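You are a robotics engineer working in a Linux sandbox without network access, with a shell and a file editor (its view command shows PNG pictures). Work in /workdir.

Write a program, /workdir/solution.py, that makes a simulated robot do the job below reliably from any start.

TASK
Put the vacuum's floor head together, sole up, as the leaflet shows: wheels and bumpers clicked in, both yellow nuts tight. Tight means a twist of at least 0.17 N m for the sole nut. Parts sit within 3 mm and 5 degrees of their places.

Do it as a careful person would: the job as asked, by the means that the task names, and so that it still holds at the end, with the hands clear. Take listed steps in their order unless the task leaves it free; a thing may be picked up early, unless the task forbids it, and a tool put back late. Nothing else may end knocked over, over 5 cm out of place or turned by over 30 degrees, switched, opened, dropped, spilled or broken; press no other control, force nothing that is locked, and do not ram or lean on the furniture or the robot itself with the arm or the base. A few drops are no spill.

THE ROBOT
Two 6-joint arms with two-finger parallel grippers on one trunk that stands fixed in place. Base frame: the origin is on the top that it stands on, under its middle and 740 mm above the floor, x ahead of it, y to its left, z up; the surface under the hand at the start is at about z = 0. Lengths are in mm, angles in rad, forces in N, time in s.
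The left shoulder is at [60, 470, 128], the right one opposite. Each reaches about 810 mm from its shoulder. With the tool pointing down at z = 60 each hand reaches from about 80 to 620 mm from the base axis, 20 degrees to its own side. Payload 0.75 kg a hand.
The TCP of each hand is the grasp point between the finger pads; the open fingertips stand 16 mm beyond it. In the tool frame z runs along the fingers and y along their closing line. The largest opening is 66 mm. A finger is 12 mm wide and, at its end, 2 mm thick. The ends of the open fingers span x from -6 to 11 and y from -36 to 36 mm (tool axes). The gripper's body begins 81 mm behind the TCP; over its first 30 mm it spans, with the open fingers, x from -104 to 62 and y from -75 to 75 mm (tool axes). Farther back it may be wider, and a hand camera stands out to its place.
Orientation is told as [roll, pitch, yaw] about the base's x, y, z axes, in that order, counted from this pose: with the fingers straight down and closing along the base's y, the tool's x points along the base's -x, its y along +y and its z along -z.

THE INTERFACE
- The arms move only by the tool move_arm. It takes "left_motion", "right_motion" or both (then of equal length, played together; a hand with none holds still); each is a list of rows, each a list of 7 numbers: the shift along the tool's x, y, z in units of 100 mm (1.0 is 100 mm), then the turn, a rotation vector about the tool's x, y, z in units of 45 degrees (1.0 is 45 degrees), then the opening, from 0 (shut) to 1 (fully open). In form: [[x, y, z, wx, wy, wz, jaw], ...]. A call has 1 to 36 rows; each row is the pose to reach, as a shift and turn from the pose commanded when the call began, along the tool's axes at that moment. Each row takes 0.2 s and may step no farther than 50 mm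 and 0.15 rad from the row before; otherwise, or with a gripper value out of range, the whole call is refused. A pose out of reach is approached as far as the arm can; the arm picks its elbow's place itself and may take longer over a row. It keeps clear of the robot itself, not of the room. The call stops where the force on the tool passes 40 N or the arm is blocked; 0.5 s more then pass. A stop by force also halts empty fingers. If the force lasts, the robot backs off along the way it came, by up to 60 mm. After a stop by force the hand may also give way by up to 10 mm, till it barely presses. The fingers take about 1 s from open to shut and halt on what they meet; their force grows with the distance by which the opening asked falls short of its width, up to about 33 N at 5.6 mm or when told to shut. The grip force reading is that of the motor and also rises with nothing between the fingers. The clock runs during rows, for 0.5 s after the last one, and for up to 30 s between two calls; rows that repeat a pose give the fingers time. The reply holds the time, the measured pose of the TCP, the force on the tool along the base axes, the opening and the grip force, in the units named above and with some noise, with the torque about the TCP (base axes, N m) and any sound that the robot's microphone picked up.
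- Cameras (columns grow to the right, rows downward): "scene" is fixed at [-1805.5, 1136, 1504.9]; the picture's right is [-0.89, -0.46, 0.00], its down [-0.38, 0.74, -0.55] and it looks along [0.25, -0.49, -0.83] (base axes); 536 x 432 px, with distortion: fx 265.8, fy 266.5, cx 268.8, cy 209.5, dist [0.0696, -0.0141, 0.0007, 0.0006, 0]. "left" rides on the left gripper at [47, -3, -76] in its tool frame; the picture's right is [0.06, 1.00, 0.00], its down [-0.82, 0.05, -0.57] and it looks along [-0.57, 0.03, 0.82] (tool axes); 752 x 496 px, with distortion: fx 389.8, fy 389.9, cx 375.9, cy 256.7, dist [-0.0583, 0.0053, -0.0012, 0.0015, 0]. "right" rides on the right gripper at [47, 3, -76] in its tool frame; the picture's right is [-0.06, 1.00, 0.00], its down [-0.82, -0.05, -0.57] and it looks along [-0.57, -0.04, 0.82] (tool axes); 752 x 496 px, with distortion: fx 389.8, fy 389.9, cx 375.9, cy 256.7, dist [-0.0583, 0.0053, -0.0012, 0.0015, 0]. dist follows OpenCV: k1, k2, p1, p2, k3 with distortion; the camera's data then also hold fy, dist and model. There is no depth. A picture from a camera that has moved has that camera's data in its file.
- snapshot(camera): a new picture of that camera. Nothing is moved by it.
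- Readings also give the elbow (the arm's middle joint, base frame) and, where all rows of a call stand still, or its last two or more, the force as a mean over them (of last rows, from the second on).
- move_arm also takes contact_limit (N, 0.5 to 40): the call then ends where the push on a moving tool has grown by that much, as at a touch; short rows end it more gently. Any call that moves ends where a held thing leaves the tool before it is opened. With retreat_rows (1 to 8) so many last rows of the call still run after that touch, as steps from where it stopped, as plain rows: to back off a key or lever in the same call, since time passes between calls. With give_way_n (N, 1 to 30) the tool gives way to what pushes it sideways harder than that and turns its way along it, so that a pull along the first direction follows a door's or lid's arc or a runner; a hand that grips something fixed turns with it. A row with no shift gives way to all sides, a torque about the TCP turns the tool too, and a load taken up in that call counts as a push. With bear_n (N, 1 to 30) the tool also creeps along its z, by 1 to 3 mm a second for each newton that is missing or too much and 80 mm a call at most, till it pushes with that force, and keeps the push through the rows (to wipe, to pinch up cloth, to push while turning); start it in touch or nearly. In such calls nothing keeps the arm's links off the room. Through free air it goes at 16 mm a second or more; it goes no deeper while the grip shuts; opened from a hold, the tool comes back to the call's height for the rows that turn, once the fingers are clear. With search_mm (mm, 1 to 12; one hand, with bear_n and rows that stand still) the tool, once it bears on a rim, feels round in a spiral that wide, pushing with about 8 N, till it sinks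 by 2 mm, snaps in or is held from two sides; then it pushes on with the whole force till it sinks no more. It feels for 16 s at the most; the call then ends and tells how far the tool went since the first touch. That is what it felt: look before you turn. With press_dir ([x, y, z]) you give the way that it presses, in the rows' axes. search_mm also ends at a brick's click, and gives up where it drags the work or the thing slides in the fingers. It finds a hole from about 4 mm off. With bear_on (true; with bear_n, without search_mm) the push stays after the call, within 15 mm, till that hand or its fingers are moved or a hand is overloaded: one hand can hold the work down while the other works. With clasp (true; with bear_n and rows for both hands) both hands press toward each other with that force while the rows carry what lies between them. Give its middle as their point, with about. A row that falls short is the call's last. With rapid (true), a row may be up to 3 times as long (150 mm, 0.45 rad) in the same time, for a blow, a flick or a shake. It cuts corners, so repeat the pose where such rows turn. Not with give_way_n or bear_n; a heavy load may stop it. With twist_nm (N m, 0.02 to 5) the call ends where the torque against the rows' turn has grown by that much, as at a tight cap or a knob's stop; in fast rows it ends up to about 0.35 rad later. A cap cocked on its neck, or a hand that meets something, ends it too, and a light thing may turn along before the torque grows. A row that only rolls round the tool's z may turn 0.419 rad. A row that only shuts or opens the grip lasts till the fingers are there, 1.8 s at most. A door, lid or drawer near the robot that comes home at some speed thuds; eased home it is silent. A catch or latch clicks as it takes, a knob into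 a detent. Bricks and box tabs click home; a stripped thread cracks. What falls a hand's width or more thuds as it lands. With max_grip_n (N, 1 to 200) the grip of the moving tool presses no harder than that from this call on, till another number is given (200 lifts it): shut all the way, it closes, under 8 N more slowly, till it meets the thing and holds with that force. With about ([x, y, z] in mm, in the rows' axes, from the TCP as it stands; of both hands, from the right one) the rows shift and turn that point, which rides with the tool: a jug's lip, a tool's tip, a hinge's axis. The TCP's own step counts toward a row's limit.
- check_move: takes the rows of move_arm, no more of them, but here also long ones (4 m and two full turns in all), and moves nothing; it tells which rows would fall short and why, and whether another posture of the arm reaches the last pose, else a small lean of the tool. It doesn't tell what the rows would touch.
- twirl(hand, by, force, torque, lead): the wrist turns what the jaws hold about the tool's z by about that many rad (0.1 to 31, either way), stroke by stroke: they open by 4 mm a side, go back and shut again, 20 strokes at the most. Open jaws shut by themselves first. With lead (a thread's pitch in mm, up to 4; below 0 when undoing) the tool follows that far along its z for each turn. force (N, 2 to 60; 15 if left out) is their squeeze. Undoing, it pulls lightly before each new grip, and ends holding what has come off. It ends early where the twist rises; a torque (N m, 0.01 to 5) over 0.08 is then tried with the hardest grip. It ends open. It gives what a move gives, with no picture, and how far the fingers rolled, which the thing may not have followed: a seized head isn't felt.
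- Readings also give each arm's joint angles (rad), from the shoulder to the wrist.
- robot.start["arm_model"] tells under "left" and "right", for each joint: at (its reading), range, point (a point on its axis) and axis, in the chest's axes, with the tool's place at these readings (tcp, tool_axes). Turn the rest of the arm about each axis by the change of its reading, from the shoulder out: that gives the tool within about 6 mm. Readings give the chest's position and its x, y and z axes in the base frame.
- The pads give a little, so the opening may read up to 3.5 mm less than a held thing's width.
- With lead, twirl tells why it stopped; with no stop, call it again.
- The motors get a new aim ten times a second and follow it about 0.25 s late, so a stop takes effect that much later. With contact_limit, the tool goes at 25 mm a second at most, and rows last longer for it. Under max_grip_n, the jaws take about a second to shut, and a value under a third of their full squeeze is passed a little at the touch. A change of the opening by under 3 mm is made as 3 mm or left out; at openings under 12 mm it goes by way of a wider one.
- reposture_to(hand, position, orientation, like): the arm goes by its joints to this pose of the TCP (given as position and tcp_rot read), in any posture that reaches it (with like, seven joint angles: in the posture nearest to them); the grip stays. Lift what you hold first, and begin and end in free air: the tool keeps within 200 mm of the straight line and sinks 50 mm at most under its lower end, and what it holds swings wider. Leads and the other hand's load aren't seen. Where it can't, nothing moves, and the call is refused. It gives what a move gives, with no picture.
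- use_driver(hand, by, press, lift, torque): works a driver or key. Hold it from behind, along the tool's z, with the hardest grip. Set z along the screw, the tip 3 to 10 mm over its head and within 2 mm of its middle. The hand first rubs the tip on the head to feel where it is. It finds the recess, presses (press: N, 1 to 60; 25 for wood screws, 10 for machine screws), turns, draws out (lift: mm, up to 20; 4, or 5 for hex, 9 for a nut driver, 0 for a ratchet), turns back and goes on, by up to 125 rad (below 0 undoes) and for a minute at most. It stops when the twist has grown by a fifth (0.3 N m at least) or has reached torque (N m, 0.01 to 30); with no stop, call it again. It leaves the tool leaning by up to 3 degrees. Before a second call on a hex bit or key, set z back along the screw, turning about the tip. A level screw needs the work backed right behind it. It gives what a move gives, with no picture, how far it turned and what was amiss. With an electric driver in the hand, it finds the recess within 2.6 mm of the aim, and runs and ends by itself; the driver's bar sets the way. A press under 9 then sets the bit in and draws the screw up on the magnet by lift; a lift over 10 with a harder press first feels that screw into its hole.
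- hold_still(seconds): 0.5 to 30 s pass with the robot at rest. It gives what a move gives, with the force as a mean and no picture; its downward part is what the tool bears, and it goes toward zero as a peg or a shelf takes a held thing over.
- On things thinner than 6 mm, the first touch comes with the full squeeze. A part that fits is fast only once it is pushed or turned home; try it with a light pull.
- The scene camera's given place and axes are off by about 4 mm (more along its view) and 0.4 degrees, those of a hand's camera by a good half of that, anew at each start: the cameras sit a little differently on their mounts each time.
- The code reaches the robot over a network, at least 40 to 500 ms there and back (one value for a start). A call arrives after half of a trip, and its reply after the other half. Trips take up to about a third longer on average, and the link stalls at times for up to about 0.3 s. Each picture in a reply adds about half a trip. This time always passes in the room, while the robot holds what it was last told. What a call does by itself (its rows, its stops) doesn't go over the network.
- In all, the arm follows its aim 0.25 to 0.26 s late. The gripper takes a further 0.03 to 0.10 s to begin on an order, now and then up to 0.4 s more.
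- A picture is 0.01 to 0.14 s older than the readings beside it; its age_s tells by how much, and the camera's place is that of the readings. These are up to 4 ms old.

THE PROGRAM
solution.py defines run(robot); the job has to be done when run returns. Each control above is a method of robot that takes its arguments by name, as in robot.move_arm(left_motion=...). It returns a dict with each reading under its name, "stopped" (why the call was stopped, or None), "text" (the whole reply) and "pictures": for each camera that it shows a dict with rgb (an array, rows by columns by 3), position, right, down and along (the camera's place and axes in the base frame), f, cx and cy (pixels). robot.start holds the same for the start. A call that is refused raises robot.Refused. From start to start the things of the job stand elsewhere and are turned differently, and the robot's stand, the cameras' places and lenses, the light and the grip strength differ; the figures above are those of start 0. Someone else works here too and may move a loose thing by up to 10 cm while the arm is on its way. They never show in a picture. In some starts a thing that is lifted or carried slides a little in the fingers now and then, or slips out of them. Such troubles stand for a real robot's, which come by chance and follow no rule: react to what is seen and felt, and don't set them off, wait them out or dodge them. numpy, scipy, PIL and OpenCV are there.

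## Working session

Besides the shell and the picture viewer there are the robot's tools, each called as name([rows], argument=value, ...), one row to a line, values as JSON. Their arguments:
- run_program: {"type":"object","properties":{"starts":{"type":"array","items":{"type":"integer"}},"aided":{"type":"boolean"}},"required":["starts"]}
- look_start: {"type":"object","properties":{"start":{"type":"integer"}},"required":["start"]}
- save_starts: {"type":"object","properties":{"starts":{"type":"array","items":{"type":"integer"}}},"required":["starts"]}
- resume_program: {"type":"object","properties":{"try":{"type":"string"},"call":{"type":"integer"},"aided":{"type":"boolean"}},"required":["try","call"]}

Start 0 reads:
time: 0.0
left_position: [300.8, 291.0, 331.5]
left_tcp_rot: [0.005, 0.005, -0.002]
left_wrist_force: [0.2, -0.8, 0.8]
left_ft_torque: [0.04, -0.01, 0.06]
left_finger_gap: 66.0
left_gripper_force: 0.0
left_joint angles: [0.641, -0.136, 0.0, 1.375, 0.0, 1.911, 0.637]
left_elbow: [73.9, 458.9, 433.1]
right_position: [289.5, -10.4, 215.3]
right_tcp_rot: [-0.012, 0.007, 0.004]
right_wrist_force: [1.1, 0.7, 0.2]
right_ft_torque: [-0.01, -0.02, 0.0]
right_finger_gap: 66.0
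right_gripper_force: 0.0
right_joint angles: [1.107, 0.649, 0.0, 0.637, 0.002, 1.871, 1.105]
right_elbow: [163.0, -265.0, 331.2]
chest position: [-0.2, -0.1, 128.0]
chest axes: [[1.0, 0.0004, 0.0], [-0.0004, 1.0, 0.0], [0.0, 0.0, 1.0]]
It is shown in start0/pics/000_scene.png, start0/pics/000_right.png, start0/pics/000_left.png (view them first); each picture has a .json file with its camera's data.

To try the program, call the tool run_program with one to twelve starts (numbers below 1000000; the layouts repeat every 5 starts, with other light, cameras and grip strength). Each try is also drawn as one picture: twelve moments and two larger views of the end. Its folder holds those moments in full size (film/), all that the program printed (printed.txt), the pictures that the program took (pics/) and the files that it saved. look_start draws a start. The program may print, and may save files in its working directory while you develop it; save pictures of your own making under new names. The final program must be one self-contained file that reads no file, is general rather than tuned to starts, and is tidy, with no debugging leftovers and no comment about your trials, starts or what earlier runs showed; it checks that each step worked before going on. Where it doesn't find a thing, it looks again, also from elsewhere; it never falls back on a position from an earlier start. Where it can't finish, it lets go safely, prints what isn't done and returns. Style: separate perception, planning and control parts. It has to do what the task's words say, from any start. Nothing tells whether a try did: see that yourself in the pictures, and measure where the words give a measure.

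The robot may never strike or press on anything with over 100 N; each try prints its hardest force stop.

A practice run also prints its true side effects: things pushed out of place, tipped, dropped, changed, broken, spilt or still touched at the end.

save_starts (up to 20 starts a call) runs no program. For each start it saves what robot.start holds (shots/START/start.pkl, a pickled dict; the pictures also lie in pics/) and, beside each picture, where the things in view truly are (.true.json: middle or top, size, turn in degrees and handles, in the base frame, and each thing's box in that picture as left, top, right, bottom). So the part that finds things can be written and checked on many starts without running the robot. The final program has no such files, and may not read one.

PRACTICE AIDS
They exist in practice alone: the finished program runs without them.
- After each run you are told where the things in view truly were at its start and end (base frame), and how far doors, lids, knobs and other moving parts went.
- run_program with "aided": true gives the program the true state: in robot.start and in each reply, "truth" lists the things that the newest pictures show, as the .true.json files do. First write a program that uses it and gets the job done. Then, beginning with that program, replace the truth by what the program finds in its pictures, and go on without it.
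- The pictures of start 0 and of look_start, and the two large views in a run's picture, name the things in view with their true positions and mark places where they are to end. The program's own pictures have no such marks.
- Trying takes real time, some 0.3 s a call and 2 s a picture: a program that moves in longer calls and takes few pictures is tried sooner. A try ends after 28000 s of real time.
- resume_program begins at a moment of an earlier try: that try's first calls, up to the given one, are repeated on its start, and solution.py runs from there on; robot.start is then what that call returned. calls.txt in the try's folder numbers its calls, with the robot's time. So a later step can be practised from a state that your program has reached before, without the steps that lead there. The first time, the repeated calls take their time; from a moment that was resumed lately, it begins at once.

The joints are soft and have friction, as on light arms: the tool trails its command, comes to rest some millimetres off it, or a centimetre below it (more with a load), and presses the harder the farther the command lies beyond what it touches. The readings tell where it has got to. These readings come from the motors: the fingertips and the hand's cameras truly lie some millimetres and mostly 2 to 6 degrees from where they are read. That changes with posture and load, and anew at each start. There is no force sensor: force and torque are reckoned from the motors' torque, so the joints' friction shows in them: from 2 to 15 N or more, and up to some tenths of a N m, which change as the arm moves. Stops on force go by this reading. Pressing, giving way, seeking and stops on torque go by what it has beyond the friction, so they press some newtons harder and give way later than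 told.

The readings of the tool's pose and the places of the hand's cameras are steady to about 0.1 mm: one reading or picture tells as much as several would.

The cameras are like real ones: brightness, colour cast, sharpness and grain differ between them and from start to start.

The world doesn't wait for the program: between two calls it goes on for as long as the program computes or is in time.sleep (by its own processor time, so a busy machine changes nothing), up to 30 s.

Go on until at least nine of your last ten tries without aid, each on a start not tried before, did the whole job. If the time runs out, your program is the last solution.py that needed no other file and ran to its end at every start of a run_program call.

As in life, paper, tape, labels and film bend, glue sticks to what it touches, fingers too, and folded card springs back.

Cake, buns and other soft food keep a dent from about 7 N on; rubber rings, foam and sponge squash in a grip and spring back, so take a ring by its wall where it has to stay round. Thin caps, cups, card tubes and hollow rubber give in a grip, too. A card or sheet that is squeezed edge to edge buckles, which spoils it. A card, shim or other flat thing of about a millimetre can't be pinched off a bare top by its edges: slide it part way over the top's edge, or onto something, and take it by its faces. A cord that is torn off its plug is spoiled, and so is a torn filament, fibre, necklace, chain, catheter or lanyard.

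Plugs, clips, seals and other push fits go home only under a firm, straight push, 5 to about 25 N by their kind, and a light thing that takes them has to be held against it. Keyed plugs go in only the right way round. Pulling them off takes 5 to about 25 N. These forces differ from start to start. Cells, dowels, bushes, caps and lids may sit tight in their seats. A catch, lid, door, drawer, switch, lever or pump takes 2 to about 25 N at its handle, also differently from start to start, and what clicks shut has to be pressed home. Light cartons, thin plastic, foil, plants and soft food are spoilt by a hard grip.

```bash
cd /workdir; ls -laR . | head -50; cat start0/pics/*.json; nproc; free -g
```

```text
.:
total 16
drwxr-xr-x  4 agent agent 4096 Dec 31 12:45 .
drwxr-xr-x 22 root  root  4096 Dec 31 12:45 ..
drwxr-xr-x  2 agent agent 4096 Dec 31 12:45 pics
drwxr-xr-x  3 agent agent 4096 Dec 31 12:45 start0

./pics:
total 8
drwxr-xr-x 2 agent agent 4096 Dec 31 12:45 .
drwxr-xr-x 4 agent agent 4096 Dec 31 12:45 ..

./start0:
total 12
drwxr-xr-x 3 agent agent 4096 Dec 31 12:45 .
drwxr-xr-x 4 agent agent 4096 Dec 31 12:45 ..
drwxr-xr-x 2 agent agent 4096 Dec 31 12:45 pics

./start0/pics:
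total 1264
drwxr-xr-x 2 agent agent   4096 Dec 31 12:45 .
drwxr-xr-x 3 agent agent   4096 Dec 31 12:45 ..
-rw-r--r-- 1 agent agent    271 Jan  1  1970 000_left.json
-rw-r--r-- 1 agent agent 516447 Jan  1  1970 000_left.png
-rw-r--r-- 1 agent agent    274 Jan  1  1970 000_right.json
-rw-r--r-- 1 agent agent 405856 Jan  1  1970 000_right.png
-rw-r--r-- 1 agent agent    278 Jan  1  1970 000_scene.json
-rw-r--r-- 1 agent agent 341623 Jan  1  1970 000_scene.png
{"position": [253.3, 287.1, 407.2], "right": [-0.0594, 0.9982, 0.0044], "down": [0.82, 0.0462, 0.5705], "along": [0.5693, 0.0375, -0.8213], "f": 389.8, "cx": 375.9, "cy": 256.7, "fy": 389.9, "dist": [-0.0583, 0.0053, -0.0012, 0.0015, 0], "model": "radial", "age_s": 0.04}{"position": [242.8, -6.6, 290.9], "right": [0.0563, 0.9983, -0.014], "down": [0.8209, -0.0382, 0.5699], "along": [0.5684, -0.0436, -0.8216], "f": 389.8, "cx": 375.9, "cy": 256.7, "fy": 389.9, "dist": [-0.0583, 0.0053, -0.0012, 0.0015, 0], "model": "radial", "age_s": 0.024}{"position": [-1805.5, 1136.0, 1504.9], "right": [-0.8879, -0.4601, 0.0], "down": [-0.3838, 0.7407, -0.5513], "along": [0.2537, -0.4895, -0.8343], "f": 265.8, "cx": 268.8, "cy": 209.5, "fy": 266.5, "dist": [0.0696, -0.0141, 0.0007, 0.0006, 0], "model": "radial", "age_s": 0.081}2
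               total        used        free      shared  buff/cache   available
Mem:               3           0           3           0           0           3
Swap:              0           0           0
```

View /workdir/start0/pics/000_scene.png

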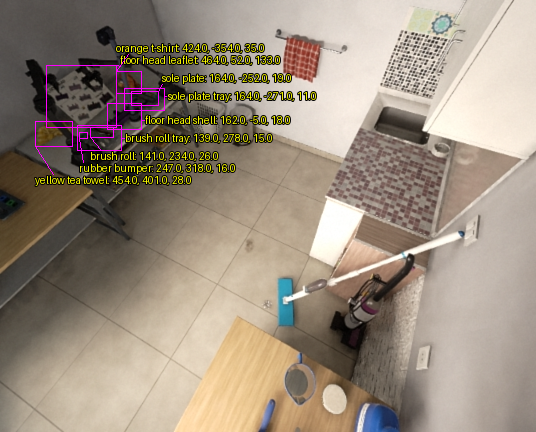

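View /workdir/start0/pics/000_right.png

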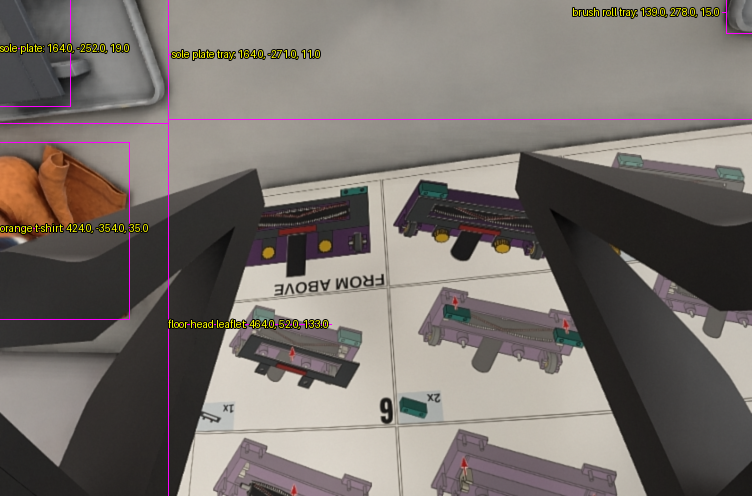

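View /workdir/start0/pics/000_left.png

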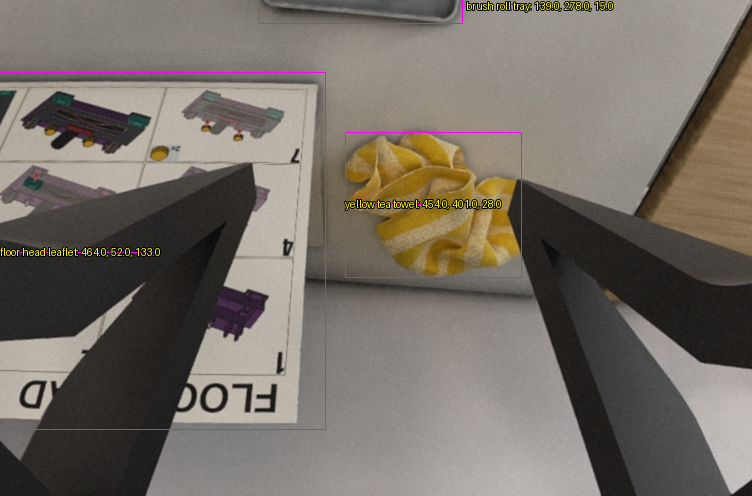

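save_starts(starts=[0,1,2,3,4,5,6,7,8,9])

```text
shots/0: start.pkl, pics/000_scene.true.json, pics/000_right.true.json, pics/000_left.true.json
shots/1: start.pkl, pics/000_scene.true.json, pics/000_right.true.json, pics/000_left.true.json
shots/2: start.pkl, pics/000_scene.true.json, pics/000_right.true.json, pics/000_left.true.json
shots/3: start.pkl, pics/000_scene.true.json, pics/000_right.true.json, pics/000_left.true.json
shots/4: start.pkl, pics/000_scene.true.json, pics/000_right.true.json, pics/000_left.true.json
shots/5: start.pkl, pics/000_scene.true.json, pics/000_right.true.json, pics/000_left.true.json
shots/6: start.pkl, pics/000_scene.true.json, pics/000_right.true.json, pics/000_left.true.json
shots/7: start.pkl, pics/000_scene.true.json, pics/000_right.true.json, pics/000_left.true.json
shots/8: start.pkl, pics/000_scene.true.json, pics/000_right.true.json, pics/000_left.true.json
shots/9: start.pkl, pics/000_scene.true.json, pics/000_right.true.json, pics/000_left.true.json
```

look_start(start=1)

```text
time: 0.0
left_position: [315.6, 275.7, 309.3]
left_tcp_rot: [0.005, 0.009, 0.0]
left_wrist_force: [0.3, 0.0, -0.3]
left_ft_torque: [-0.02, -0.04, -0.02]
left_finger_gap: 66.1
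left_gripper_force: 0.0
left_joint angles: [0.649, -0.086, 0.0, 1.396, 0.002, 1.841, 0.649]
left_elbow: [86.0, 450.0, 432.0]
right_position: [289.2, -20.2, 215.1]
right_tcp_rot: [-0.014, 0.007, 0.004]
right_wrist_force: [0.0, 1.3, 0.4]
right_ft_torque: [0.01, 0.0, 0.02]
right_finger_gap: 66.1
right_gripper_force: 0.0
right_joint angles: [1.1, 0.59, 0.0, 0.745, 0.002, 1.824, 1.096]
right_elbow: [158.0, -277.1, 343.9]
chest position: [0.1, 0.1, 127.9]
chest axes: [[1.0, 0.0004, 0.0], [-0.0004, 1.0, 0.0], [0.0, 0.0, 1.0]]
pictures: runs/002_start1/pics/000_scene.png, runs/002_start1/pics/000_right.png, runs/002_start1/pics/000_left.png
```

```bash
cd /workdir; for s in 0 1; do for c in scene left right; do echo "== $s $c"; cat shots/$s/pics/000_$c.true.json; echo; done; done; python3 -c "
import pickle
d=pickle.load(open('shots/0/start.pkl','rb'))
for k,v in d.items():
    if k!='pictures': print(k, v)
print({k:(v if k!='rgb' else v.shape) for k,v in d['pictures']['left'].items()})
"; python3 -c "import cv2,scipy,numpy,sys;print(cv2.__version__,scipy.__version__,numpy.__version__,sys.version)"; pip list 2>/dev/null
```

```text
== 0 scene
{"time_s": 0.0, "things": [{"name": "floor head shell", "centre": [162.0, -5.0, 18.0], "size": [260.0, 159.0, 36.0], "yaw": -88.0, "tilt": 0, "foot_top_z": [0.0, 36.0], "box": [107, 103, 141, 129]}, {"name": "brush roll", "centre": [141.0, 234.0, 26.0], "size": [224.0, 31.0, 31.0], "yaw": 3.0, "tilt": 9, "foot_top_z": [8.0, 44.0], "box": [90, 127, 113, 137]}, {"name": "sole plate", "centre": [164.0, -252.0, 19.0], "size": [260.0, 107.0, 22.0], "yaw": 0.0, "tilt": 0, "foot_top_z": [8.0, 30.0], "box": [131, 91, 158, 105]}, {"name": "rubber bumper", "centre": [247.0, 318.0, 16.0], "size": [48.0, 14.0, 24.0], "yaw": -87.0, "tilt": 0, "foot_top_z":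 [4.0, 28.0], "box": [79, 132, 87, 138]}, {"name": "floor head leaflet", "centre": [464.0, 52.0, 133.0], "size": [420.0, 193.0, 265.0], "yaw": -85.0, "tilt": 0, "foot_top_z": [0.0, 265.0], "box": [46, 65, 116, 127]}, {"name": "yellow tea towel", "centre": [454.0, 401.0, 28.0], "corners": [[392.0, 325.0, 1.0], [453.0, 292.0, 40.0], [473.0, 569.0, 1.0], [457.0, 562.0, 1.0]], "top_z": 80.0, "own_corners": [[438.0, 371.0, 1.0], [396.0, 317.0, 8.0], [480.0, 339.0, 1.0], [473.0, 569.0, 1.0]], "lies_open": 0.21, "box": [35, 121, 72, 146]}, {"name": "sole plate tray", "centre": [164.0, -271.0, 11.0], "size": [190.0, 290.0, 22.0], "yaw": -90.0, "tilt": 0, "foot_top_z": [0.0, 22.0], "box": [124, 88, 164, 110]}, {"name": "brush roll tray", "centre": [139.0, 278.0, 15.0], "size": [170.0, 290.0, 29.0], "yaw": -87.0, "tilt": 0, "foot_top_z": [0.0, 29.0], "box": [77, 125, 121, 150]}, {"name": "orange t-shirt", "centre": [424.0, -354.0, 35.0], "corners": [[330.0, -407.0, 4.0], [494.0, -434.0, 14.0], [528.0, -317.0, 2.0], [382.0, -245.0, 4.0]], "top_z": 119.0, "own_corners": [[322.0, -374.0, 2.0], [415.0, -390.0, 2.0], [498.0, -423.0, 3.0], [388.0, -259.0, 1.0]], "lies_open": 0.23, "neck": [527.0, -322.0, 9.0], "box": [116, 71, 141, 93]}]}
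== 0 left
{"time_s": 0.0, "things": [{"name": "floor head shell", "centre": [162.0, -5.0, 18.0], "size": [260.0, 159.0, 36.0], "yaw": -88.0, "tilt": 0, "foot_top_z": [0.0, 36.0]}, {"name": "brush roll", "centre": [141.0, 234.0, 26.0], "size": [224.0, 31.0, 31.0], "yaw": 3.0, "tilt": 9, "foot_top_z": [8.0, 44.0]}, {"name": "sole plate", "centre": [164.0, -252.0, 19.0], "size": [260.0, 107.0, 22.0], "yaw": 0.0, "tilt": 0, "foot_top_z": [8.0, 30.0]}, {"name": "rubber bumper", "centre": [247.0, 318.0, 16.0], "size": [48.0, 14.0, 24.0], "yaw": -87.0, "tilt": 0, "foot_top_z": [4.0, 28.0]}, {"name": "floor head leaflet", "centre": [464.0, 52.0, 133.0], "size": [420.0, 193.0, 265.0], "yaw": -85.0, "tilt": 0, "foot_top_z": [0.0, 265.0], "box": [-16, 72, 325, 429]}, {"name": "yellow tea towel", "centre": [454.0, 401.0, 28.0], "corners": [[392.0, 325.0, 1.0], [453.0, 292.0, 40.0], [473.0, 569.0, 1.0], [457.0, 562.0, 1.0]], "top_z": 80.0, "own_corners": [[438.0, 371.0, 1.0], [396.0, 317.0, 8.0], [480.0, 339.0, 1.0], [473.0, 569.0, 1.0]], "lies_open": 0.21, "box": [345, 132, 521, 277]}, {"name": "sole plate tray", "centre": [164.0, -271.0, 11.0], "size": [190.0, 290.0, 22.0], "yaw": -90.0, "tilt": 0, "foot_top_z": [0.0, 22.0]}, {"name": "brush roll tray", "centre": [139.0, 278.0, 15.0], "size": [170.0, 290.0, 29.0], "yaw": -87.0, "tilt": 0, "foot_top_z": [0.0, 29.0], "box": [259, -16, 462, 23]}, {"name": "orange t-shirt", "centre": [424.0, -354.0, 35.0], "corners": [[330.0, -407.0, 4.0], [494.0, -434.0, 14.0], [528.0, -317.0, 2.0], [382.0, -245.0, 4.0]], "top_z": 119.0, "own_corners": [[322.0, -374.0, 2.0], [415.0, -390.0, 2.0], [498.0, -423.0, 3.0], [388.0, -259.0, 1.0]], "lies_open": 0.23, "neck": [527.0, -322.0, 9.0]}]}
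== 0 right
{"time_s": 0.0, "things": [{"name": "floor head shell", "centre": [162.0, -5.0, 18.0], "size": [260.0, 159.0, 36.0], "yaw": -88.0, "tilt": 0, "foot_top_z": [0.0, 36.0]}, {"name": "brush roll", "centre": [141.0, 234.0, 26.0], "size": [224.0, 31.0, 31.0], "yaw": 3.0, "tilt": 9, "foot_top_z": [8.0, 44.0]}, {"name": "sole plate", "centre": [164.0, -252.0, 19.0], "size": [260.0, 107.0, 22.0], "yaw": 0.0, "tilt": 0, "foot_top_z": [8.0, 30.0], "box": [-17, -6, 70, 106]}, {"name": "rubber bumper", "centre": [247.0, 318.0, 16.0], "size": [48.0, 14.0, 24.0], "yaw": -87.0, "tilt": 0, "foot_top_z": [4.0, 28.0]}, {"name": "floor head leaflet", "centre": [464.0, 52.0, 133.0], "size": [420.0, 193.0, 265.0], "yaw": -85.0, "tilt": 0, "foot_top_z": [0.0, 265.0], "box": [168, 119, 774, 524]}, {"name": "yellow tea towel", "centre": [454.0, 401.0, 28.0], "corners": [[392.0, 325.0, 1.0], [453.0, 292.0, 40.0], [473.0, 569.0, 1.0], [457.0, 562.0, 1.0]], "top_z": 80.0, "own_corners": [[438.0, 371.0, 1.0], [396.0, 317.0, 8.0], [480.0, 339.0, 1.0], [473.0, 569.0, 1.0]], "lies_open": 0.21}, {"name": "sole plate tray", "centre": [164.0, -271.0, 11.0], "size": [190.0, 290.0, 22.0], "yaw": -90.0, "tilt": 0, "foot_top_z": [0.0, 22.0], "box": [-18, -12, 168, 123]}, {"name": "brush roll tray", "centre": [139.0, 278.0, 15.0], "size": [170.0, 290.0, 29.0], "yaw": -87.0, "tilt": 0, "foot_top_z": [0.0, 29.0], "box": [726, -5, 770, 33]}, {"name": "orange t-shirt", "centre": [424.0, -354.0, 35.0], "corners": [[330.0, -407.0, 4.0], [494.0, -434.0, 14.0], [528.0, -317.0, 2.0], [382.0, -245.0, 4.0]], "top_z": 119.0, "own_corners": [[322.0, -374.0, 2.0], [415.0, -390.0, 2.0], [498.0, -423.0, 3.0], [388.0, -259.0, 1.0]], "lies_open": 0.23, "neck": [527.0, -322.0, 9.0], "box": [-19, 142, 129, 319]}]}
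== 1 scene
{"time_s": 0.0, "things": [{"name": "floor head shell", "centre": [171.0, 28.0, 18.0], "size": [260.0, 159.0, 36.0], "yaw": -96.0, "tilt": 0, "foot_top_z": [0.0, 36.0], "box": [91, 146, 120, 171]}, {"name": "brush roll", "centre": [141.0, 233.0, 26.0], "size": [224.0, 31.0, 31.0], "yaw": 1.0, "tilt": 9, "foot_top_z": [8.0, 44.0], "box": [80, 170, 106, 177]}, {"name": "sole plate", "centre": [137.0, -230.0, 19.0], "size": [260.0, 107.0, 22.0], "yaw": 7.0, "tilt": 0, "foot_top_z": [8.0, 30.0], "box": [114, 135, 144, 146]}, {"name": "rubber bumper", "centre": [249.0, 315.0, 16.0], "size": [48.0, 14.0, 24.0], "yaw": -89.0, "tilt": 0, "foot_top_z": [4.0, 28.0], "box": [70, 175, 78, 180]}, {"name": "floor head leaflet", "centre": [447.0, 14.0, 133.0], "size": [420.0, 193.0, 265.0], "yaw": -94.0, "tilt": 0, "foot_top_z": [0.0, 265.0], "box": [35, 111, 107, 170]}, {"name": "yellow tea towel", "centre": [454.0, 401.0, 28.0], "corners": [[392.0, 325.0, 1.0], [453.0, 292.0, 40.0], [473.0, 569.0, 1.0], [457.0, 562.0, 1.0]], "top_z": 80.0, "own_corners": [[438.0, 371.0, 1.0], [396.0, 317.0, 8.0], [480.0, 339.0, 1.0], [473.0, 569.0, 1.0]], "lies_open": 0.21, "box": [24, 171, 57, 197]}, {"name": "sole plate tray", "centre": [139.0, -248.0, 11.0], "size": [190.0, 290.0, 22.0], "yaw": -83.0, "tilt": 0, "foot_top_z": [0.0, 22.0], "box": [110, 132, 149, 149]}, {"name": "brush roll tray", "centre": [140.0, 278.0, 15.0], "size": [170.0, 290.0, 29.0], "yaw": -89.0, "tilt": 0, "foot_top_z": [0.0, 29.0], "box": [70, 168, 112, 189]}, {"name": "orange t-shirt", "centre": [424.0, -354.0, 35.0], "corners": [[330.0, -407.0, 4.0], [494.0, -434.0, 14.0], [528.0, -317.0, 2.0], [382.0, -245.0, 4.0]], "top_z": 119.0, "own_corners": [[322.0, -374.0, 2.0], [415.0, -390.0, 2.0], [498.0, -423.0, 3.0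], [388.0, -259.0, 1.0]], "lies_open": 0.23, "neck": [527.0, -322.0, 9.0], "box": [98, 116, 123, 136]}]}
== 1 left
{"time_s": 0.0, "things": [{"name": "floor head shell", "centre": [171.0, 28.0, 18.0], "size": [260.0, 159.0, 36.0], "yaw": -96.0, "tilt": 0, "foot_top_z": [0.0, 36.0]}, {"name": "brush roll", "centre": [141.0, 233.0, 26.0], "size": [224.0, 31.0, 31.0], "yaw": 1.0, "tilt": 9, "foot_top_z": [8.0, 44.0]}, {"name": "sole plate", "centre": [137.0, -230.0, 19.0], "size": [260.0, 107.0, 22.0], "yaw": 7.0, "tilt": 0, "foot_top_z": [8.0, 30.0]}, {"name": "rubber bumper", "centre": [249.0, 315.0, 16.0], "size": [48.0, 14.0, 24.0], "yaw": -89.0, "tilt": 0, "foot_top_z": [4.0, 28.0]}, {"name": "floor head leaflet", "centre": [447.0, 14.0, 133.0], "size": [420.0, 193.0, 265.0], "yaw": -94.0, "tilt": 0, "foot_top_z": [0.0, 265.0], "box": [-16, 76, 325, 471]}, {"name": "yellow tea towel", "centre": [454.0, 401.0, 28.0], "corners": [[392.0, 325.0, 1.0], [453.0, 292.0, 40.0], [473.0, 569.0, 1.0], [457.0, 562.0, 1.0]], "top_z": 80.0, "own_corners": [[438.0, 371.0, 1.0], [396.0, 317.0, 8.0], [480.0, 339.0, 1.0], [473.0, 569.0, 1.0]], "lies_open": 0.21, "box": [383, 130, 632, 285]}, {"name": "sole plate tray", "centre": [139.0, -248.0, 11.0], "size": [190.0, 290.0, 22.0], "yaw": -83.0, "tilt": 0, "foot_top_z": [0.0, 22.0]}, {"name": "brush roll tray", "centre": [140.0, 278.0, 15.0], "size": [170.0, 290.0, 29.0], "yaw": -89.0, "tilt": 0, "foot_top_z": [0.0, 29.0], "box": [275, -16, 489, 14]}, {"name": "orange t-shirt", "centre": [424.0, -354.0, 35.0], "corners": [[330.0, -407.0, 4.0], [494.0, -434.0, 14.0], [528.0, -317.0, 2.0], [382.0, -245.0, 4.0]], "top_z": 119.0, "own_corners": [[322.0, -374.0, 2.0], [415.0, -390.0, 2.0], [498.0, -423.0, 3.0], [388.0, -259.0, 1.0]], "lies_open":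 0.23, "neck": [527.0, -322.0, 9.0]}]}
== 1 right
{"time_s": 0.0, "things": [{"name": "floor head shell", "centre": [171.0, 28.0, 18.0], "size": [260.0, 159.0, 36.0], "yaw": -96.0, "tilt": 0, "foot_top_z": [0.0, 36.0], "box": [424, -16, 486, 8]}, {"name": "brush roll", "centre": [141.0, 233.0, 26.0], "size": [224.0, 31.0, 31.0], "yaw": 1.0, "tilt": 9, "foot_top_z": [8.0, 44.0]}, {"name": "sole plate", "centre": [137.0, -230.0, 19.0], "size": [260.0, 107.0, 22.0], "yaw": 7.0, "tilt": 0, "foot_top_z": [8.0, 30.0], "box": [-16, -9, 105, 77]}, {"name": "rubber bumper", "centre": [249.0, 315.0, 16.0], "size": [48.0, 14.0, 24.0], "yaw": -89.0, "tilt": 0, "foot_top_z": [4.0, 28.0]}, {"name": "floor head leaflet", "centre": [447.0, 14.0, 133.0], "size": [420.0, 193.0, 265.0], "yaw": -94.0, "tilt": 0, "foot_top_z": [0.0, 265.0], "box": [90, 155, 775, 519]}, {"name": "yellow tea towel", "centre": [454.0, 401.0, 28.0], "corners": [[392.0, 325.0, 1.0], [453.0, 292.0, 40.0], [473.0, 569.0, 1.0], [457.0, 562.0, 1.0]], "top_z": 80.0, "own_corners": [[438.0, 371.0, 1.0], [396.0, 317.0, 8.0], [480.0, 339.0, 1.0], [473.0, 569.0, 1.0]], "lies_open": 0.21, "box": [763, 212, 776, 223]}, {"name": "sole plate tray", "centre": [139.0, -248.0, 11.0], "size": [190.0, 290.0, 22.0], "yaw": -83.0, "tilt": 0, "foot_top_z": [0.0, 22.0], "box": [-17, -13, 210, 107]}, {"name": "brush roll tray", "centre": [140.0, 278.0, 15.0], "size": [170.0, 290.0, 29.0], "yaw": -89.0, "tilt": 0, "foot_top_z": [0.0, 29.0], "box": [707, -7, 772, 70]}, {"name": "orange t-shirt", "centre": [424.0, -354.0, 35.0], "corners": [[330.0, -407.0, 4.0], [494.0, -434.0, 14.0], [528.0, -317.0, 2.0], [382.0, -245.0, 4.0]], "top_z": 119.0, "own_corners": [[322.0, -374.0, 2.0], [415.0, -390.0, 2.0], [498.0, -423.0, 3.0], [388.0, -259.0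, 1.0]], "lies_open": 0.23, "neck": [527.0, -322.0, 9.0], "box": [-20, 152, 126, 277]}]}
stopped None
text time: 0.0
left_position: [300.8, 291.0, 331.5]
left_tcp_rot: [0.005, 0.005, -0.002]
left_wrist_force: [0.2, -0.8, 0.8]
left_ft_torque: [0.04, -0.01, 0.06]
left_finger_gap: 66.0
left_gripper_force: 0.0
left_joint angles: [0.641, -0.136, 0.0, 1.375, 0.0, 1.911, 0.637]
left_elbow: [73.9, 458.9, 433.1]
right_position: [289.5, -10.4, 215.3]
right_tcp_rot: [-0.012, 0.007, 0.004]
right_wrist_force: [1.1, 0.7, 0.2]
right_ft_torque: [-0.01, -0.02, 0.0]
right_finger_gap: 66.0
right_gripper_force: 0.0
right_joint angles: [1.107, 0.649, 0.0, 0.637, 0.002, 1.871, 1.105]
right_elbow: [163.0, -265.0, 331.2]
chest position: [-0.2, -0.1, 128.0]
chest axes: [[1.0, 0.0004, 0.0], [-0.0004, 1.0, 0.0], [0.0, 0.0, 1.0]]
time 0.0
left_position [300.8, 291.0, 331.5]
left_tcp_rot [0.005, 0.005, -0.002]
left_wrist_force [0.2, -0.8, 0.8]
left_ft_torque [0.04, -0.01, 0.06]
left_finger_gap 66.0
left_gripper_force 0.0
left_joint angles [0.641, -0.136, 0.0, 1.375, 0.0, 1.911, 0.637]
left_elbow [73.9, 458.9, 433.1]
right_position [289.5, -10.4, 215.3]
right_tcp_rot [-0.012, 0.007, 0.004]
right_wrist_force [1.1, 0.7, 0.2]
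right_ft_torque [-0.01, -0.02, 0.0]
right_finger_gap 66.0
right_gripper_force 0.0
right_joint angles [1.107, 0.649, 0.0, 0.637, 0.002, 1.871, 1.105]
right_elbow [163.0, -265.0, 331.2]
chest position [-0.2, -0.1, 128.0]
chest axes [[1.0, 0.0004, 0.0], [-0.0004, 1.0, 0.0], [0.0, 0.0, 1.0]]
arm_model {'left': {'at': [0.63966, -0.13631, 0.0, 1.37497, 0.0, 1.91148, 0.63705], 'range': [[-3.05433, 3.05433], [-1.81514, 1.22173], [0.0, 0.0], [0.03491, 3.10669], [-3.05433, 3.05433], [-1.8326, 2.19911], [-3.05433, 3.05433]], 'point': [[60.0, 470.0, -48.0], [60.0, 470.0, 0.0], [60.0, 470.0, 0.0], [74.6, 459.1, 305.3], [226.3, 346.3, 370.6], [302.1, 289.8, 403.2], [301.4, 290.4, 298.4]], 'axis': [[0.0, 0.0, -1.0], [0.5969, 0.8023, 0.0], [0.0, 0.0, 0.0], [0.5969, 0.8023, 0.0], [-0.7584, 0.5643, -0.3261], [0.5969, 0.8023, 0.0], [0.0069, -0.0051, 1.0]], 'slides': [False, False, False, False, False, False, False], 'tcp': [300.9, 290.8, 203.4], 'tool_axes': [[-1.0, 0.0019, 0.0061], [0.0019, 1.0, 0.005], [-0.0061, 0.0051, -1.0]]}, 'right': {'at': [1.10671, 0.64909, 0.0, 0.63739, 0.00175, 1.87012, 1.1041], 'range': [[-3.05433, 3.05433], [-1.81514, 1.22173], [0.0, 0.0], [0.03491, 3.10669], [-3.05433, 3.05433], [-1.8326, 2.19911], [-3.05433, 3.05433]], 'point': [[60.0, -470.0, -48.0], [60.0, -470.0, 0.0], [60.0, -470.0, 0.0], [162.4, -265.4, 203.0], [248.3, -93.7, 259.1], [291.3, -7.9, 287.1], [290.4, -9.3, 182.4]], 'axis': [[0.0, 0.0, 1.0], [-0.8942, 0.4476, 0.0], [0.0, 0.0, 0.0], [-0.8942, 0.4476, 0.0], [0.4297, 0.8584, 0.2804], [-0.8944, 0.4472, 0.0016], [-0.0082, -0.0128, -0.9999]], 'slides': [False, False, False, False, False, False, False], 'tcp': [289.7, -10.5, 87.4], 'tool_axes': [[-1.0, -0.0023, 0.0074], [-0.0024, 0.9999, -0.0128], [-0.0074, -0.0128, -0.9999]]}}
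{'position': array([253.3, 287.1, 407.2]), 'right': array([-0.0594,  0.9982,  0.0044]), 'down': array([0.82  , 0.0462, 0.5705]), 'along': array([ 0.5693,  0.0375, -0.8213]), 'f': 389.8, 'cx': 375.9, 'cy': 256.7, 'fy': 389.9, 'dist': array([-0.0583,  0.0053, -0.0012,  0.0015,  0.    ]), 'model': 'radial', 'age_s': 0.04, 'rgb': (496, 752, 3)}
4.12.0 1.16.1 2.3.5 3.13.15 (main, Aug  5 2026, 12:25:43) [GCC 15.3.0]
```

View /workdir/runs/002_start1/pics/000_scene.png

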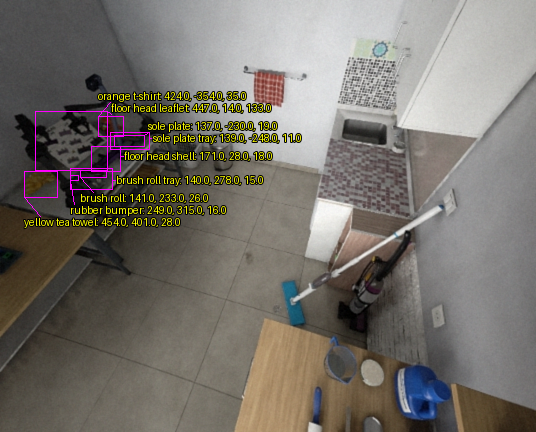

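View /workdir/runs/002_start1/pics/000_right.png

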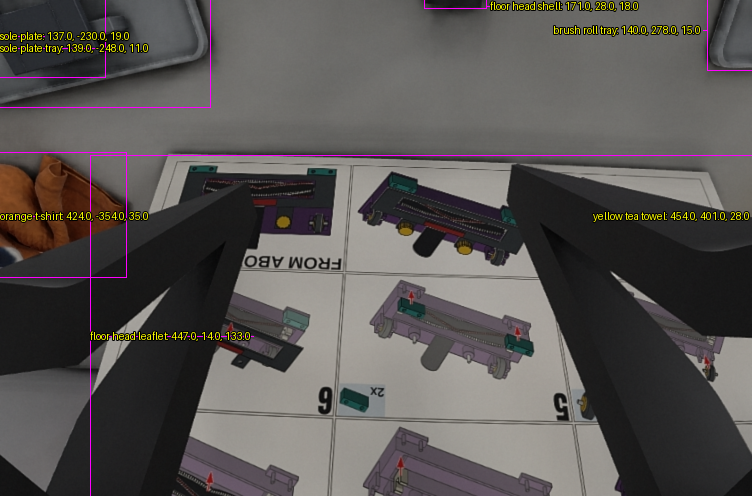

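```bash
mkdir -p /workdir/dev && cd /workdir && cat > dev/base.py <<'EOF'
import numpy as np, cv2, pickle, time
from scipy.spatial.transform import Rotation as Rot

DOWN = np.diag([-1.0, 1.0, -1.0])
def rpy(r, p, y):
    return Rot.from_euler('xyz', [r, p, y]).as_matrix() @ DOWN
D = np.radians

class Arm:
    def __init__(self, robot, side):
        self.robot, self.side = robot, side
        self.take(robot.start)
        self.cp, self.cR = self.p.copy(), self.R.copy()
        self.jaw = 1.0
    def take(self, r):
        self.r = r
        self.p = np.array(r[self.side + '_position'], float)
        self.R = rpy(*r[self.side + '_tcp_rot'])
    def rows(self, p, R, jaw, step=30, astep=0.12, n=None):
        dp = self.cR.T @ (np.array(p, float) - self.cp)
        rv = Rot.from_matrix(self.cR.T @ R).as_rotvec()
        n = n or int(max(1, np.ceil(np.linalg.norm(dp) / step), np.ceil(np.linalg.norm(rv) / astep)))
        return [list(dp * k / n / 100) + list(rv * k / n / (np.pi / 4)) + [jaw] for k in range(1, n + 1)]
    def go(self, p=None, R=None, jaw=None, step=30, astep=0.12, hold=0, n=None, **kw):
        p = self.cp if p is None else np.array(p, float)
        R = self.cR if R is None else R
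        self.jaw = self.jaw if jaw is None else jaw
        rows = self.rows(p, R, self.jaw, step, astep, n)
        rows += [rows[-1]] * hold
        r = self.robot.move_arm(**{self.side + '_motion': rows}, **kw)
        self.take(r)
        self.cp, self.cR = p.copy(), R.copy()
        return r
EOF
cat > dev/e1.py <<'EOF'

def run(robot):
    L, R = Arm(robot, 'left'), Arm(robot, 'right')
    print([a for a in dir(robot) if not a.startswith('_')])
    r = R.go([250, 0, 300], rpy(0, D(-30), 0)); print(r['text'], r.keys(), r['pictures'].keys())
    r = R.go([300, 130, 280], rpy(0, D(-30), 0)); print(r['text'])
    r = R.go([300, -60, 280], rpy(0, D(-30), 0))
    r = R.go([100, 0, 250], rpy(0, D(15), 0)); print(r['text'])
    r = R.go([100, 0, 120], rpy(0, D(0), 0)); print(r['text'])
    r = R.go([100, -260, 200], rpy(0, D(15), 0)); print(r['text'])
    r = L.go([100, 260, 200], rpy(0, D(15), 0)); print(r['text'])
    print(r.get('truth'))
    r = robot.snapshot(camera='left'); print(r['text'], r.keys())
EOF
cat dev/base.py dev/e1.py > solution.py
```

```text
(no output)
```

run_program(starts=[0], aided=true)

```text
start 0: the program ran to its end; ended at 15 s after 8 calls; force stops 0; side effects: none; picture: runs/003_start0/film.png
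truly, at the start (base frame, mm): floor head shell middle [162.0, -5.0, 18.0], turned -88.0 degrees; brush roll middle [141.0, 234.0, 26.0], turned 3.0 degrees; sole plate middle [164.0, -252.0, 19.0], turned 0.0 degrees; rubber bumper middle [247.0, 318.0, 16.0], turned -87.0 degrees; floor head leaflet middle [464.0, 52.0, 133.0], turned -85.0 degrees; yellow tea towel middle [454.0, 401.0, 28.0], its own corners [[438.0, 371.0, 1.0], [396.0, 317.0, 8.0], [480.0, 339.0, 1.0], [473.0, 569.0, 1.0]], 21% lying open; sole plate tray middle [164.0, -271.0, 11.0], turned -90.0 degrees; brush roll tray middle [139.0, 278.0, 15.0], turned -87.0 degrees; orange t-shirt middle [424.0, -354.0, 35.0], its own corners (two of the hem, then the upper outer ends) [[322.0, -374.0, 2.0], [415.0, -390.0, 2.0], [498.0, -423.0, 3.0], [388.0, -259.0, 1.0]], the middle of its top edge [527.0, -322.0, 9.0], 23% lying open
truly, at the end (base frame, mm): floor head shell middle [162.0, -5.0, 18.0], turned -88.0 degrees; bearing block middle [41.0, 329.0, 19.0], turned -92.0 degrees; bearing block middle [43.0, 284.0, 19.0], turned -82.0 degrees; brush roll middle [141.0, 234.0, 26.0], turned 3.0 degrees; sole plate middle [164.0, -252.0, 19.0], turned 0.0 degrees; rear wheel middle [116.0, 317.0, 26.0], turned -87.0 degrees; rear wheel middle [181.0, 320.0, 26.0], turned -87.0 degrees; sole nut middle [144.0, -339.0, 11.0], turned 90.0 degrees; rubber bumper middle [64.0, -339.0, 16.0], turned 0.0 degrees; sole nut middle [224.0, -339.0, 11.0], turned 90.0 degrees; rubber bumper middle [247.0, 318.0, 16.0], turned -87.0 degrees; brush roll tray middle [139.0, 278.0, 15.0], turned -87.0 degrees; sole plate tray middle [164.0, -271.0, 11.0], turned -90.0 degrees; orange t-shirt middle [424.0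, -354.0, 35.0], its own corners (two of the hem, then the upper outer ends) [[322.0, -374.0, 2.0], [415.0, -390.0, 2.0], [498.0, -423.0, 3.0], [388.0, -259.0, 1.0]], the middle of its top edge [527.0, -322.0, 9.0], 23% lying open; yellow tea towel middle [454.0, 401.0, 28.0], its own corners [[438.0, 371.0, 1.0], [396.0, 317.0, 8.0], [480.0, 339.0, 1.0], [473.0, 569.0, 1.0]], 21% lying open; floor head leaflet middle [464.0, 52.0, 133.0], turned -85.0 degrees
[1.0, 0.0, 0.0], [0.0, 1.0, 0.0], [0.0, 0.0, 1.0]]
time: 15.0
left_position: [104.2, 258.1, 197.4]
left_tcp_rot: [0.012, 0.252, 0.002]
left_wrist_force: [4.2, -9.3, 4.5]
left_ft_torque: [0.3, 0.03, -0.11]
left_finger_gap: 66.0
left_gripper_force: 0.1
left_joint angles: [1.157, -0.407, 0.0, 2.098, 0.225, 1.564, 1.143]
left_elbow: [33.9, 527.8, 427.0]
right_position: [57.9, -367.8, 216.2]
right_tcp_rot: [0.01, 0.25, -0.005]
right_wrist_force: [0.9, 8.0, 4.5]
right_ft_torque: [0.24, -0.22, -0.13]
right_finger_gap: 66.0
right_gripper_force: 0.1
right_joint angles: [1.127, -0.853, 0.0, 2.292, 0.237, 1.794, 1.175]
right_elbow: [-20.0, -639.1, 369.9]
left joints allow a turn about the tool's z of: [4.189, -1.92]
chest position: [-0.2, -0.1, 128.0]
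chest axes: [[1.0, 0.0, 0.0], [0.0, 1.0, 0.0], [0.0, 0.0, 1.0]]
[{'name': 'floor head shell', 'centre': [162.0, -5.0, 18.0], 'size': [260.0, 159.0, 36.0], 'yaw': -88.0, 'tilt': 0, 'foot_top_z': [0.0, 36.0]}, {'name': 'brush roll', 'centre': [141.0, 234.0, 26.0], 'size': [224.0, 31.0, 31.0], 'yaw': 3.0, 'tilt': 9, 'foot_top_z': [8.0, 44.0]}, {'name': 'sole plate', 'centre': [164.0, -252.0, 19.0], 'size': [260.0, 107.0, 22.0], 'yaw': 0.0, 'tilt': 0, 'foot_top_z': [8.0, 30.0]}, {'name': 'rubber bumper', 'centre': [247.0, 318.0, 16.0], 'size': [48.0, 14.0, 24.0], 'yaw': -87.0, 'tilt': 0, 'foot_top_z': [4.0, 28.0]}, {'name': 'brush roll tray', 'centre': [139.0, 278.0, 15.0], 'size': [170.0, 290.0, 29.0], 'yaw': -87.0, 'tilt': 0, 'foot_top_z': [0.0, 29.0]}, {'name': 'sole plate tray', 'centre': [164.0, -271.0, 11.0], 'size': [190.0, 290.0, 22.0], 'yaw': -90.0, 'tilt': 0, 'foot_top_z': [0.0, 22.0]}, {'name': 'orange t-shirt', 'centre': [424.0, -354.0, 35.0], 'corners': [[330.0, -407.0, 4.0], [494.0, -434.0, 14.0], [528.0, -317.0, 2.0], [382.0, -245.0, 4.0]], 'top_z': 119.0, 'own_corners': [[322.0, -374.0, 2.0], [415.0, -390.0, 2.0], [498.0, -423.0, 3.0], [388.0, -259.0, 1.0]], 'lies_open': 0.23, 'neck': [527.0, -322.0, 9.0]}, {'name': 'yellow tea towel', 'centre': [454.0, 401.0, 28.0], 'corners': [[392.0, 325.0, 1.0], [453.0, 292.0, 40.0], [473.0, 569.0, 1.0], [457.0, 562.0, 1.0]], 'top_z': 80.0, 'own_corners': [[438.0, 371.0, 1.0], [396.0, 317.0, 8.0], [480.0, 339.0, 1.0], [473.0, 569.0, 1.0]], 'lies_open': 0.21}, {'name': 'floor head leaflet', 'centre': [464.0, 52.0, 133.0], 'size': [420.0, 193.0, 265.0], 'yaw': -85.0, 'tilt': 0, 'foot_top_z': [0.0, 265.0]}]
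taken dict_keys(['stopped', 'text', 'taken', 'truth', 'pictures'])
```

```bash
cd /workdir; ls -R runs/003_start0; cat runs/003_start0/calls.txt | cut -c1-300; head -c 5000 runs/003_start0/printed.txt
```

```text
runs/003_start0:
calls.txt
film
film.png
pics
printed.txt
solution.py

runs/003_start0/film:
00_0s.png
01_0s.png
02_5s.png
03_5s.png
04_5s.png
05_5s.png
06_12s.png
07_12s.png
08_12s.png
09_12s.png
10_15s.png
11_15s.png

runs/003_start0/pics:
000_left.json
000_left.png
000_right.json
000_right.png
000_scene.json
000_scene.png
010_left.json
010_left.png
1 1.8 s move_arm
2 2.8 s move_arm
3 5.1 s move_arm
4 7.8 s move_arm
5 9.6 s move_arm
6 12.4 s move_arm
7 15.0 s move_arm
8 15.2 s snapshot
['Refused', 'start']
time: 1.8
left_position: [301.3, 290.5, 331.3]
left_tcp_rot: [0.003, 0.003, -0.002]
left_wrist_force: [5.8, -3.6, 7.7]
left_ft_torque: [0.2, 0.28, -0.01]
left_finger_gap: 66.0
left_gripper_force: 0.0
left_joint angles: [0.641, -0.136, 0.0, 1.375, 0.0, 1.908, 0.637]
left_elbow: [75.1, 459.2, 433.0]
right_position: [250.7, 4.1, 285.7]
right_tcp_rot: [-0.038, -0.515, 0.021]
right_wrist_force: [3.5, 7.6, -1.7]
right_ft_torque: [0.02, 0.11, 0.1]
right_finger_gap: 66.0
right_gripper_force: 0.0
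right_joint angles: [1.381, 0.553, 0.0, 0.651, -0.529, 1.824, 1.204]
right_elbow: [99.1, -265.2, 352.0]
right joints allow a turn about the tool's z of: [1.745, -4.189]
chest position: [-0.2, -0.1, 128.0]
chest axes: [[1.0, 0.0, 0.0], [0.0, 1.0, 0.0], [0.0, 0.0, 1.0]] dict_keys(['stopped', 'text', 'time', 'left_position', 'left_tcp_rot', 'left_wrist_force', 'left_ft_torque', 'left_finger_gap', 'left_gripper_force', 'left_joint angles', 'left_elbow', 'right_position', 'right_tcp_rot', 'right_wrist_force', 'right_ft_torque', 'right_finger_gap', 'right_gripper_force', 'right_joint angles', 'right_elbow', "right joints allow a turn about the tool's z of", 'chest position', 'chest axes', 'truth', 'pictures']) dict_keys([])
time: 2.8
left_position: [301.3, 290.5, 331.1]
left_tcp_rot: [0.003, 0.005, -0.002]
left_wrist_force: [4.5, -3.4, 6.7]
left_ft_torque: [0.22, 0.26, 0.0]
left_finger_gap: 66.0
left_gripper_force: 0.0
left_joint angles: [0.641, -0.136, 0.0, 1.377, 0.0, 1.908, 0.637]
left_elbow: [75.1, 459.2, 433.0]
right_position: [255.0, 18.8, 299.6]
right_tcp_rot: [0.004, -0.527, 0.004]
right_wrist_force: [-2.5, -16.8, -9.3]
right_ft_torque: [0.21, -0.01, 0.13]
right_finger_gap: 66.0
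right_gripper_force: 0.0
right_joint angles: [1.379, 0.709, 0.0, 0.319, -0.555, 1.941, 1.122]
right_elbow: [105.9, -234.1, 316.9]
right hand out of reach, approached as far as the arm can: row 1 (row 1: the arm is stretched; short by 5.0 mm and 0.0 rad)
right joints allow a turn about the tool's z of: [1.92, -4.189]
chest position: [-0.2, -0.1, 128.0]
chest axes: [[1.0, 0.0, 0.0], [0.0, 1.0, 0.0], [0.0, 0.0, 1.0]]
time: 7.8
left_position: [301.1, 290.3, 330.5]
left_tcp_rot: [0.003, 0.005, -0.002]
left_wrist_force: [4.3, -1.9, 4.5]
left_ft_torque: [0.15, 0.15, -0.01]
left_finger_gap: 66.0
left_gripper_force: 0.1
left_joint angles: [0.641, -0.138, 0.0, 1.379, 0.0, 1.908, 0.637]
left_elbow: [74.0, 458.8, 433.1]
right_position: [57.8, -111.1, 271.1]
right_tcp_rot: [0.009, 0.248, -0.002]
right_wrist_force: [-0.7, -11.6, -4.8]
right_ft_torque: [-0.27, -0.07, 0.08]
right_finger_gap: 66.0
right_gripper_force: 0.0
right_joint angles: [1.44, 0.01, 0.0, 1.436, 0.25, 1.716, 1.477]
right_elbow: [68.1, -408.1, 427.0]
right joints allow a turn about the tool's z of: [1.571, -4.538]
chest position: [-0.2, -0.1, 128.0]
chest axes: [[1.0, 0.0, 0.0], [0.0, 1.0, 0.0], [0.0, 0.0, 1.0]]
time: 9.6
left_position: [301.0, 290.2, 330.4]
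left_tcp_rot: [0.003, 0.005, -0.004]
left_wrist_force: [3.3, -1.9, 3.3]
left_ft_torque: [0.13, 0.14, 0.0]
left_finger_gap: 66.0
left_gripper_force: 0.1
left_joint angles: [0.641, -0.138, 0.0, 1.379, 0.0, 1.908, 0.637]
left_elbow: [74.0, 458.8, 433.1]
right_position: [59.0, -108.2, 145.9]
right_tcp_rot: [0.017, -0.003, -0.003]
right_wrist_force: [0.1, 2.4, 6.8]
right_ft_torque: [-0.3, 0.07, 0.0]
right_finger_gap: 66.0
right_gripper_force: 0.2
right_joint angles: [1.574, 0.031, 0.0, 1.81, -0.002, 1.283, 1.578]
right_elbow: [60.0, -401.1, 426.1]
right joints allow a turn about the tool's z of: [1.396, -4.538]
chest position: [-0.2, -0.1, 128.0]
chest axes: [[1.0, 0.0, 0.0], [0.0, 1.0, 0.0], [0.0, 0.0, 1.0]]
time: 12.4
left_position: [301.0, 290.2, 330.3]
left_tcp_rot: [0.003, 0.005, -0.004]
left_wrist_force: [2.7, -1.0, 2.3]
left_ft_torque: [0.11, 0.14, 0.0]
left_finger_gap: 66.0
left_gripper_force: 0.0
left_joint angles: [0.641, -0.138, 0.0, 1.381, 0.0, 1.906, 0.637]
left_elbow: [74.0, 458.8, 433.1]
right_position: [57.9, -366.1, 216.1]
right_tcp_rot: [0.012, 0.248, -0.003]
right_wrist_force: [1.6, 9.1, 6.5]
right_ft_torque: [0.2, -0.21, -0.11]
right_finger_gap: 66.0
right_gripper_force: 0.1
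right_joint angles: [1.136, -0.848, 0.0, 2.29, 0.236, 1.789, 1.18]
right_elbow: [-18.1, -638.0, 371.1]
right joints allow a turn about the tool's z of: [1.92, -4.189]
chest position: [-0.2, -0.1, 128.0]
chest axes: [[1.0, 0.0, 0.0], [0.0, 1.0, 0.0], [0.0, 0.0, 1.0]]
time: 15.0
left_position: [104.2, 258.1, 197.4]
left_tcp_rot: [0.012, 0.252, 0.002]
left_wrist_force: [4.2, -9.3, 4.5]
left_ft_torque: [0.3, 0.03, -0.11]
left_finger_gap: 66.0
left_gripper_force: 0.1
left_joint angles: [1.157, -0.407, 0.0, 2.098, 0.225, 1.564, 1.143]
left_elbow: [33.9, 527.8, 427.0]
right_position: [57.9, -367.8, 216.2]
right_tcp_rot: [0.01, 0.25, -0.005]
right_wrist_force: [0.9, 8.0, 4.5]
right_ft_torque: [0.24, -0.22, -0.13]
right_finger_gap: 66.0
right_gripper_force: 0.1
right_joint angles: [1.127, -0.853, 0.0, 2.292, 0.237, 1.794, 1.175]
right_elbow: [
```

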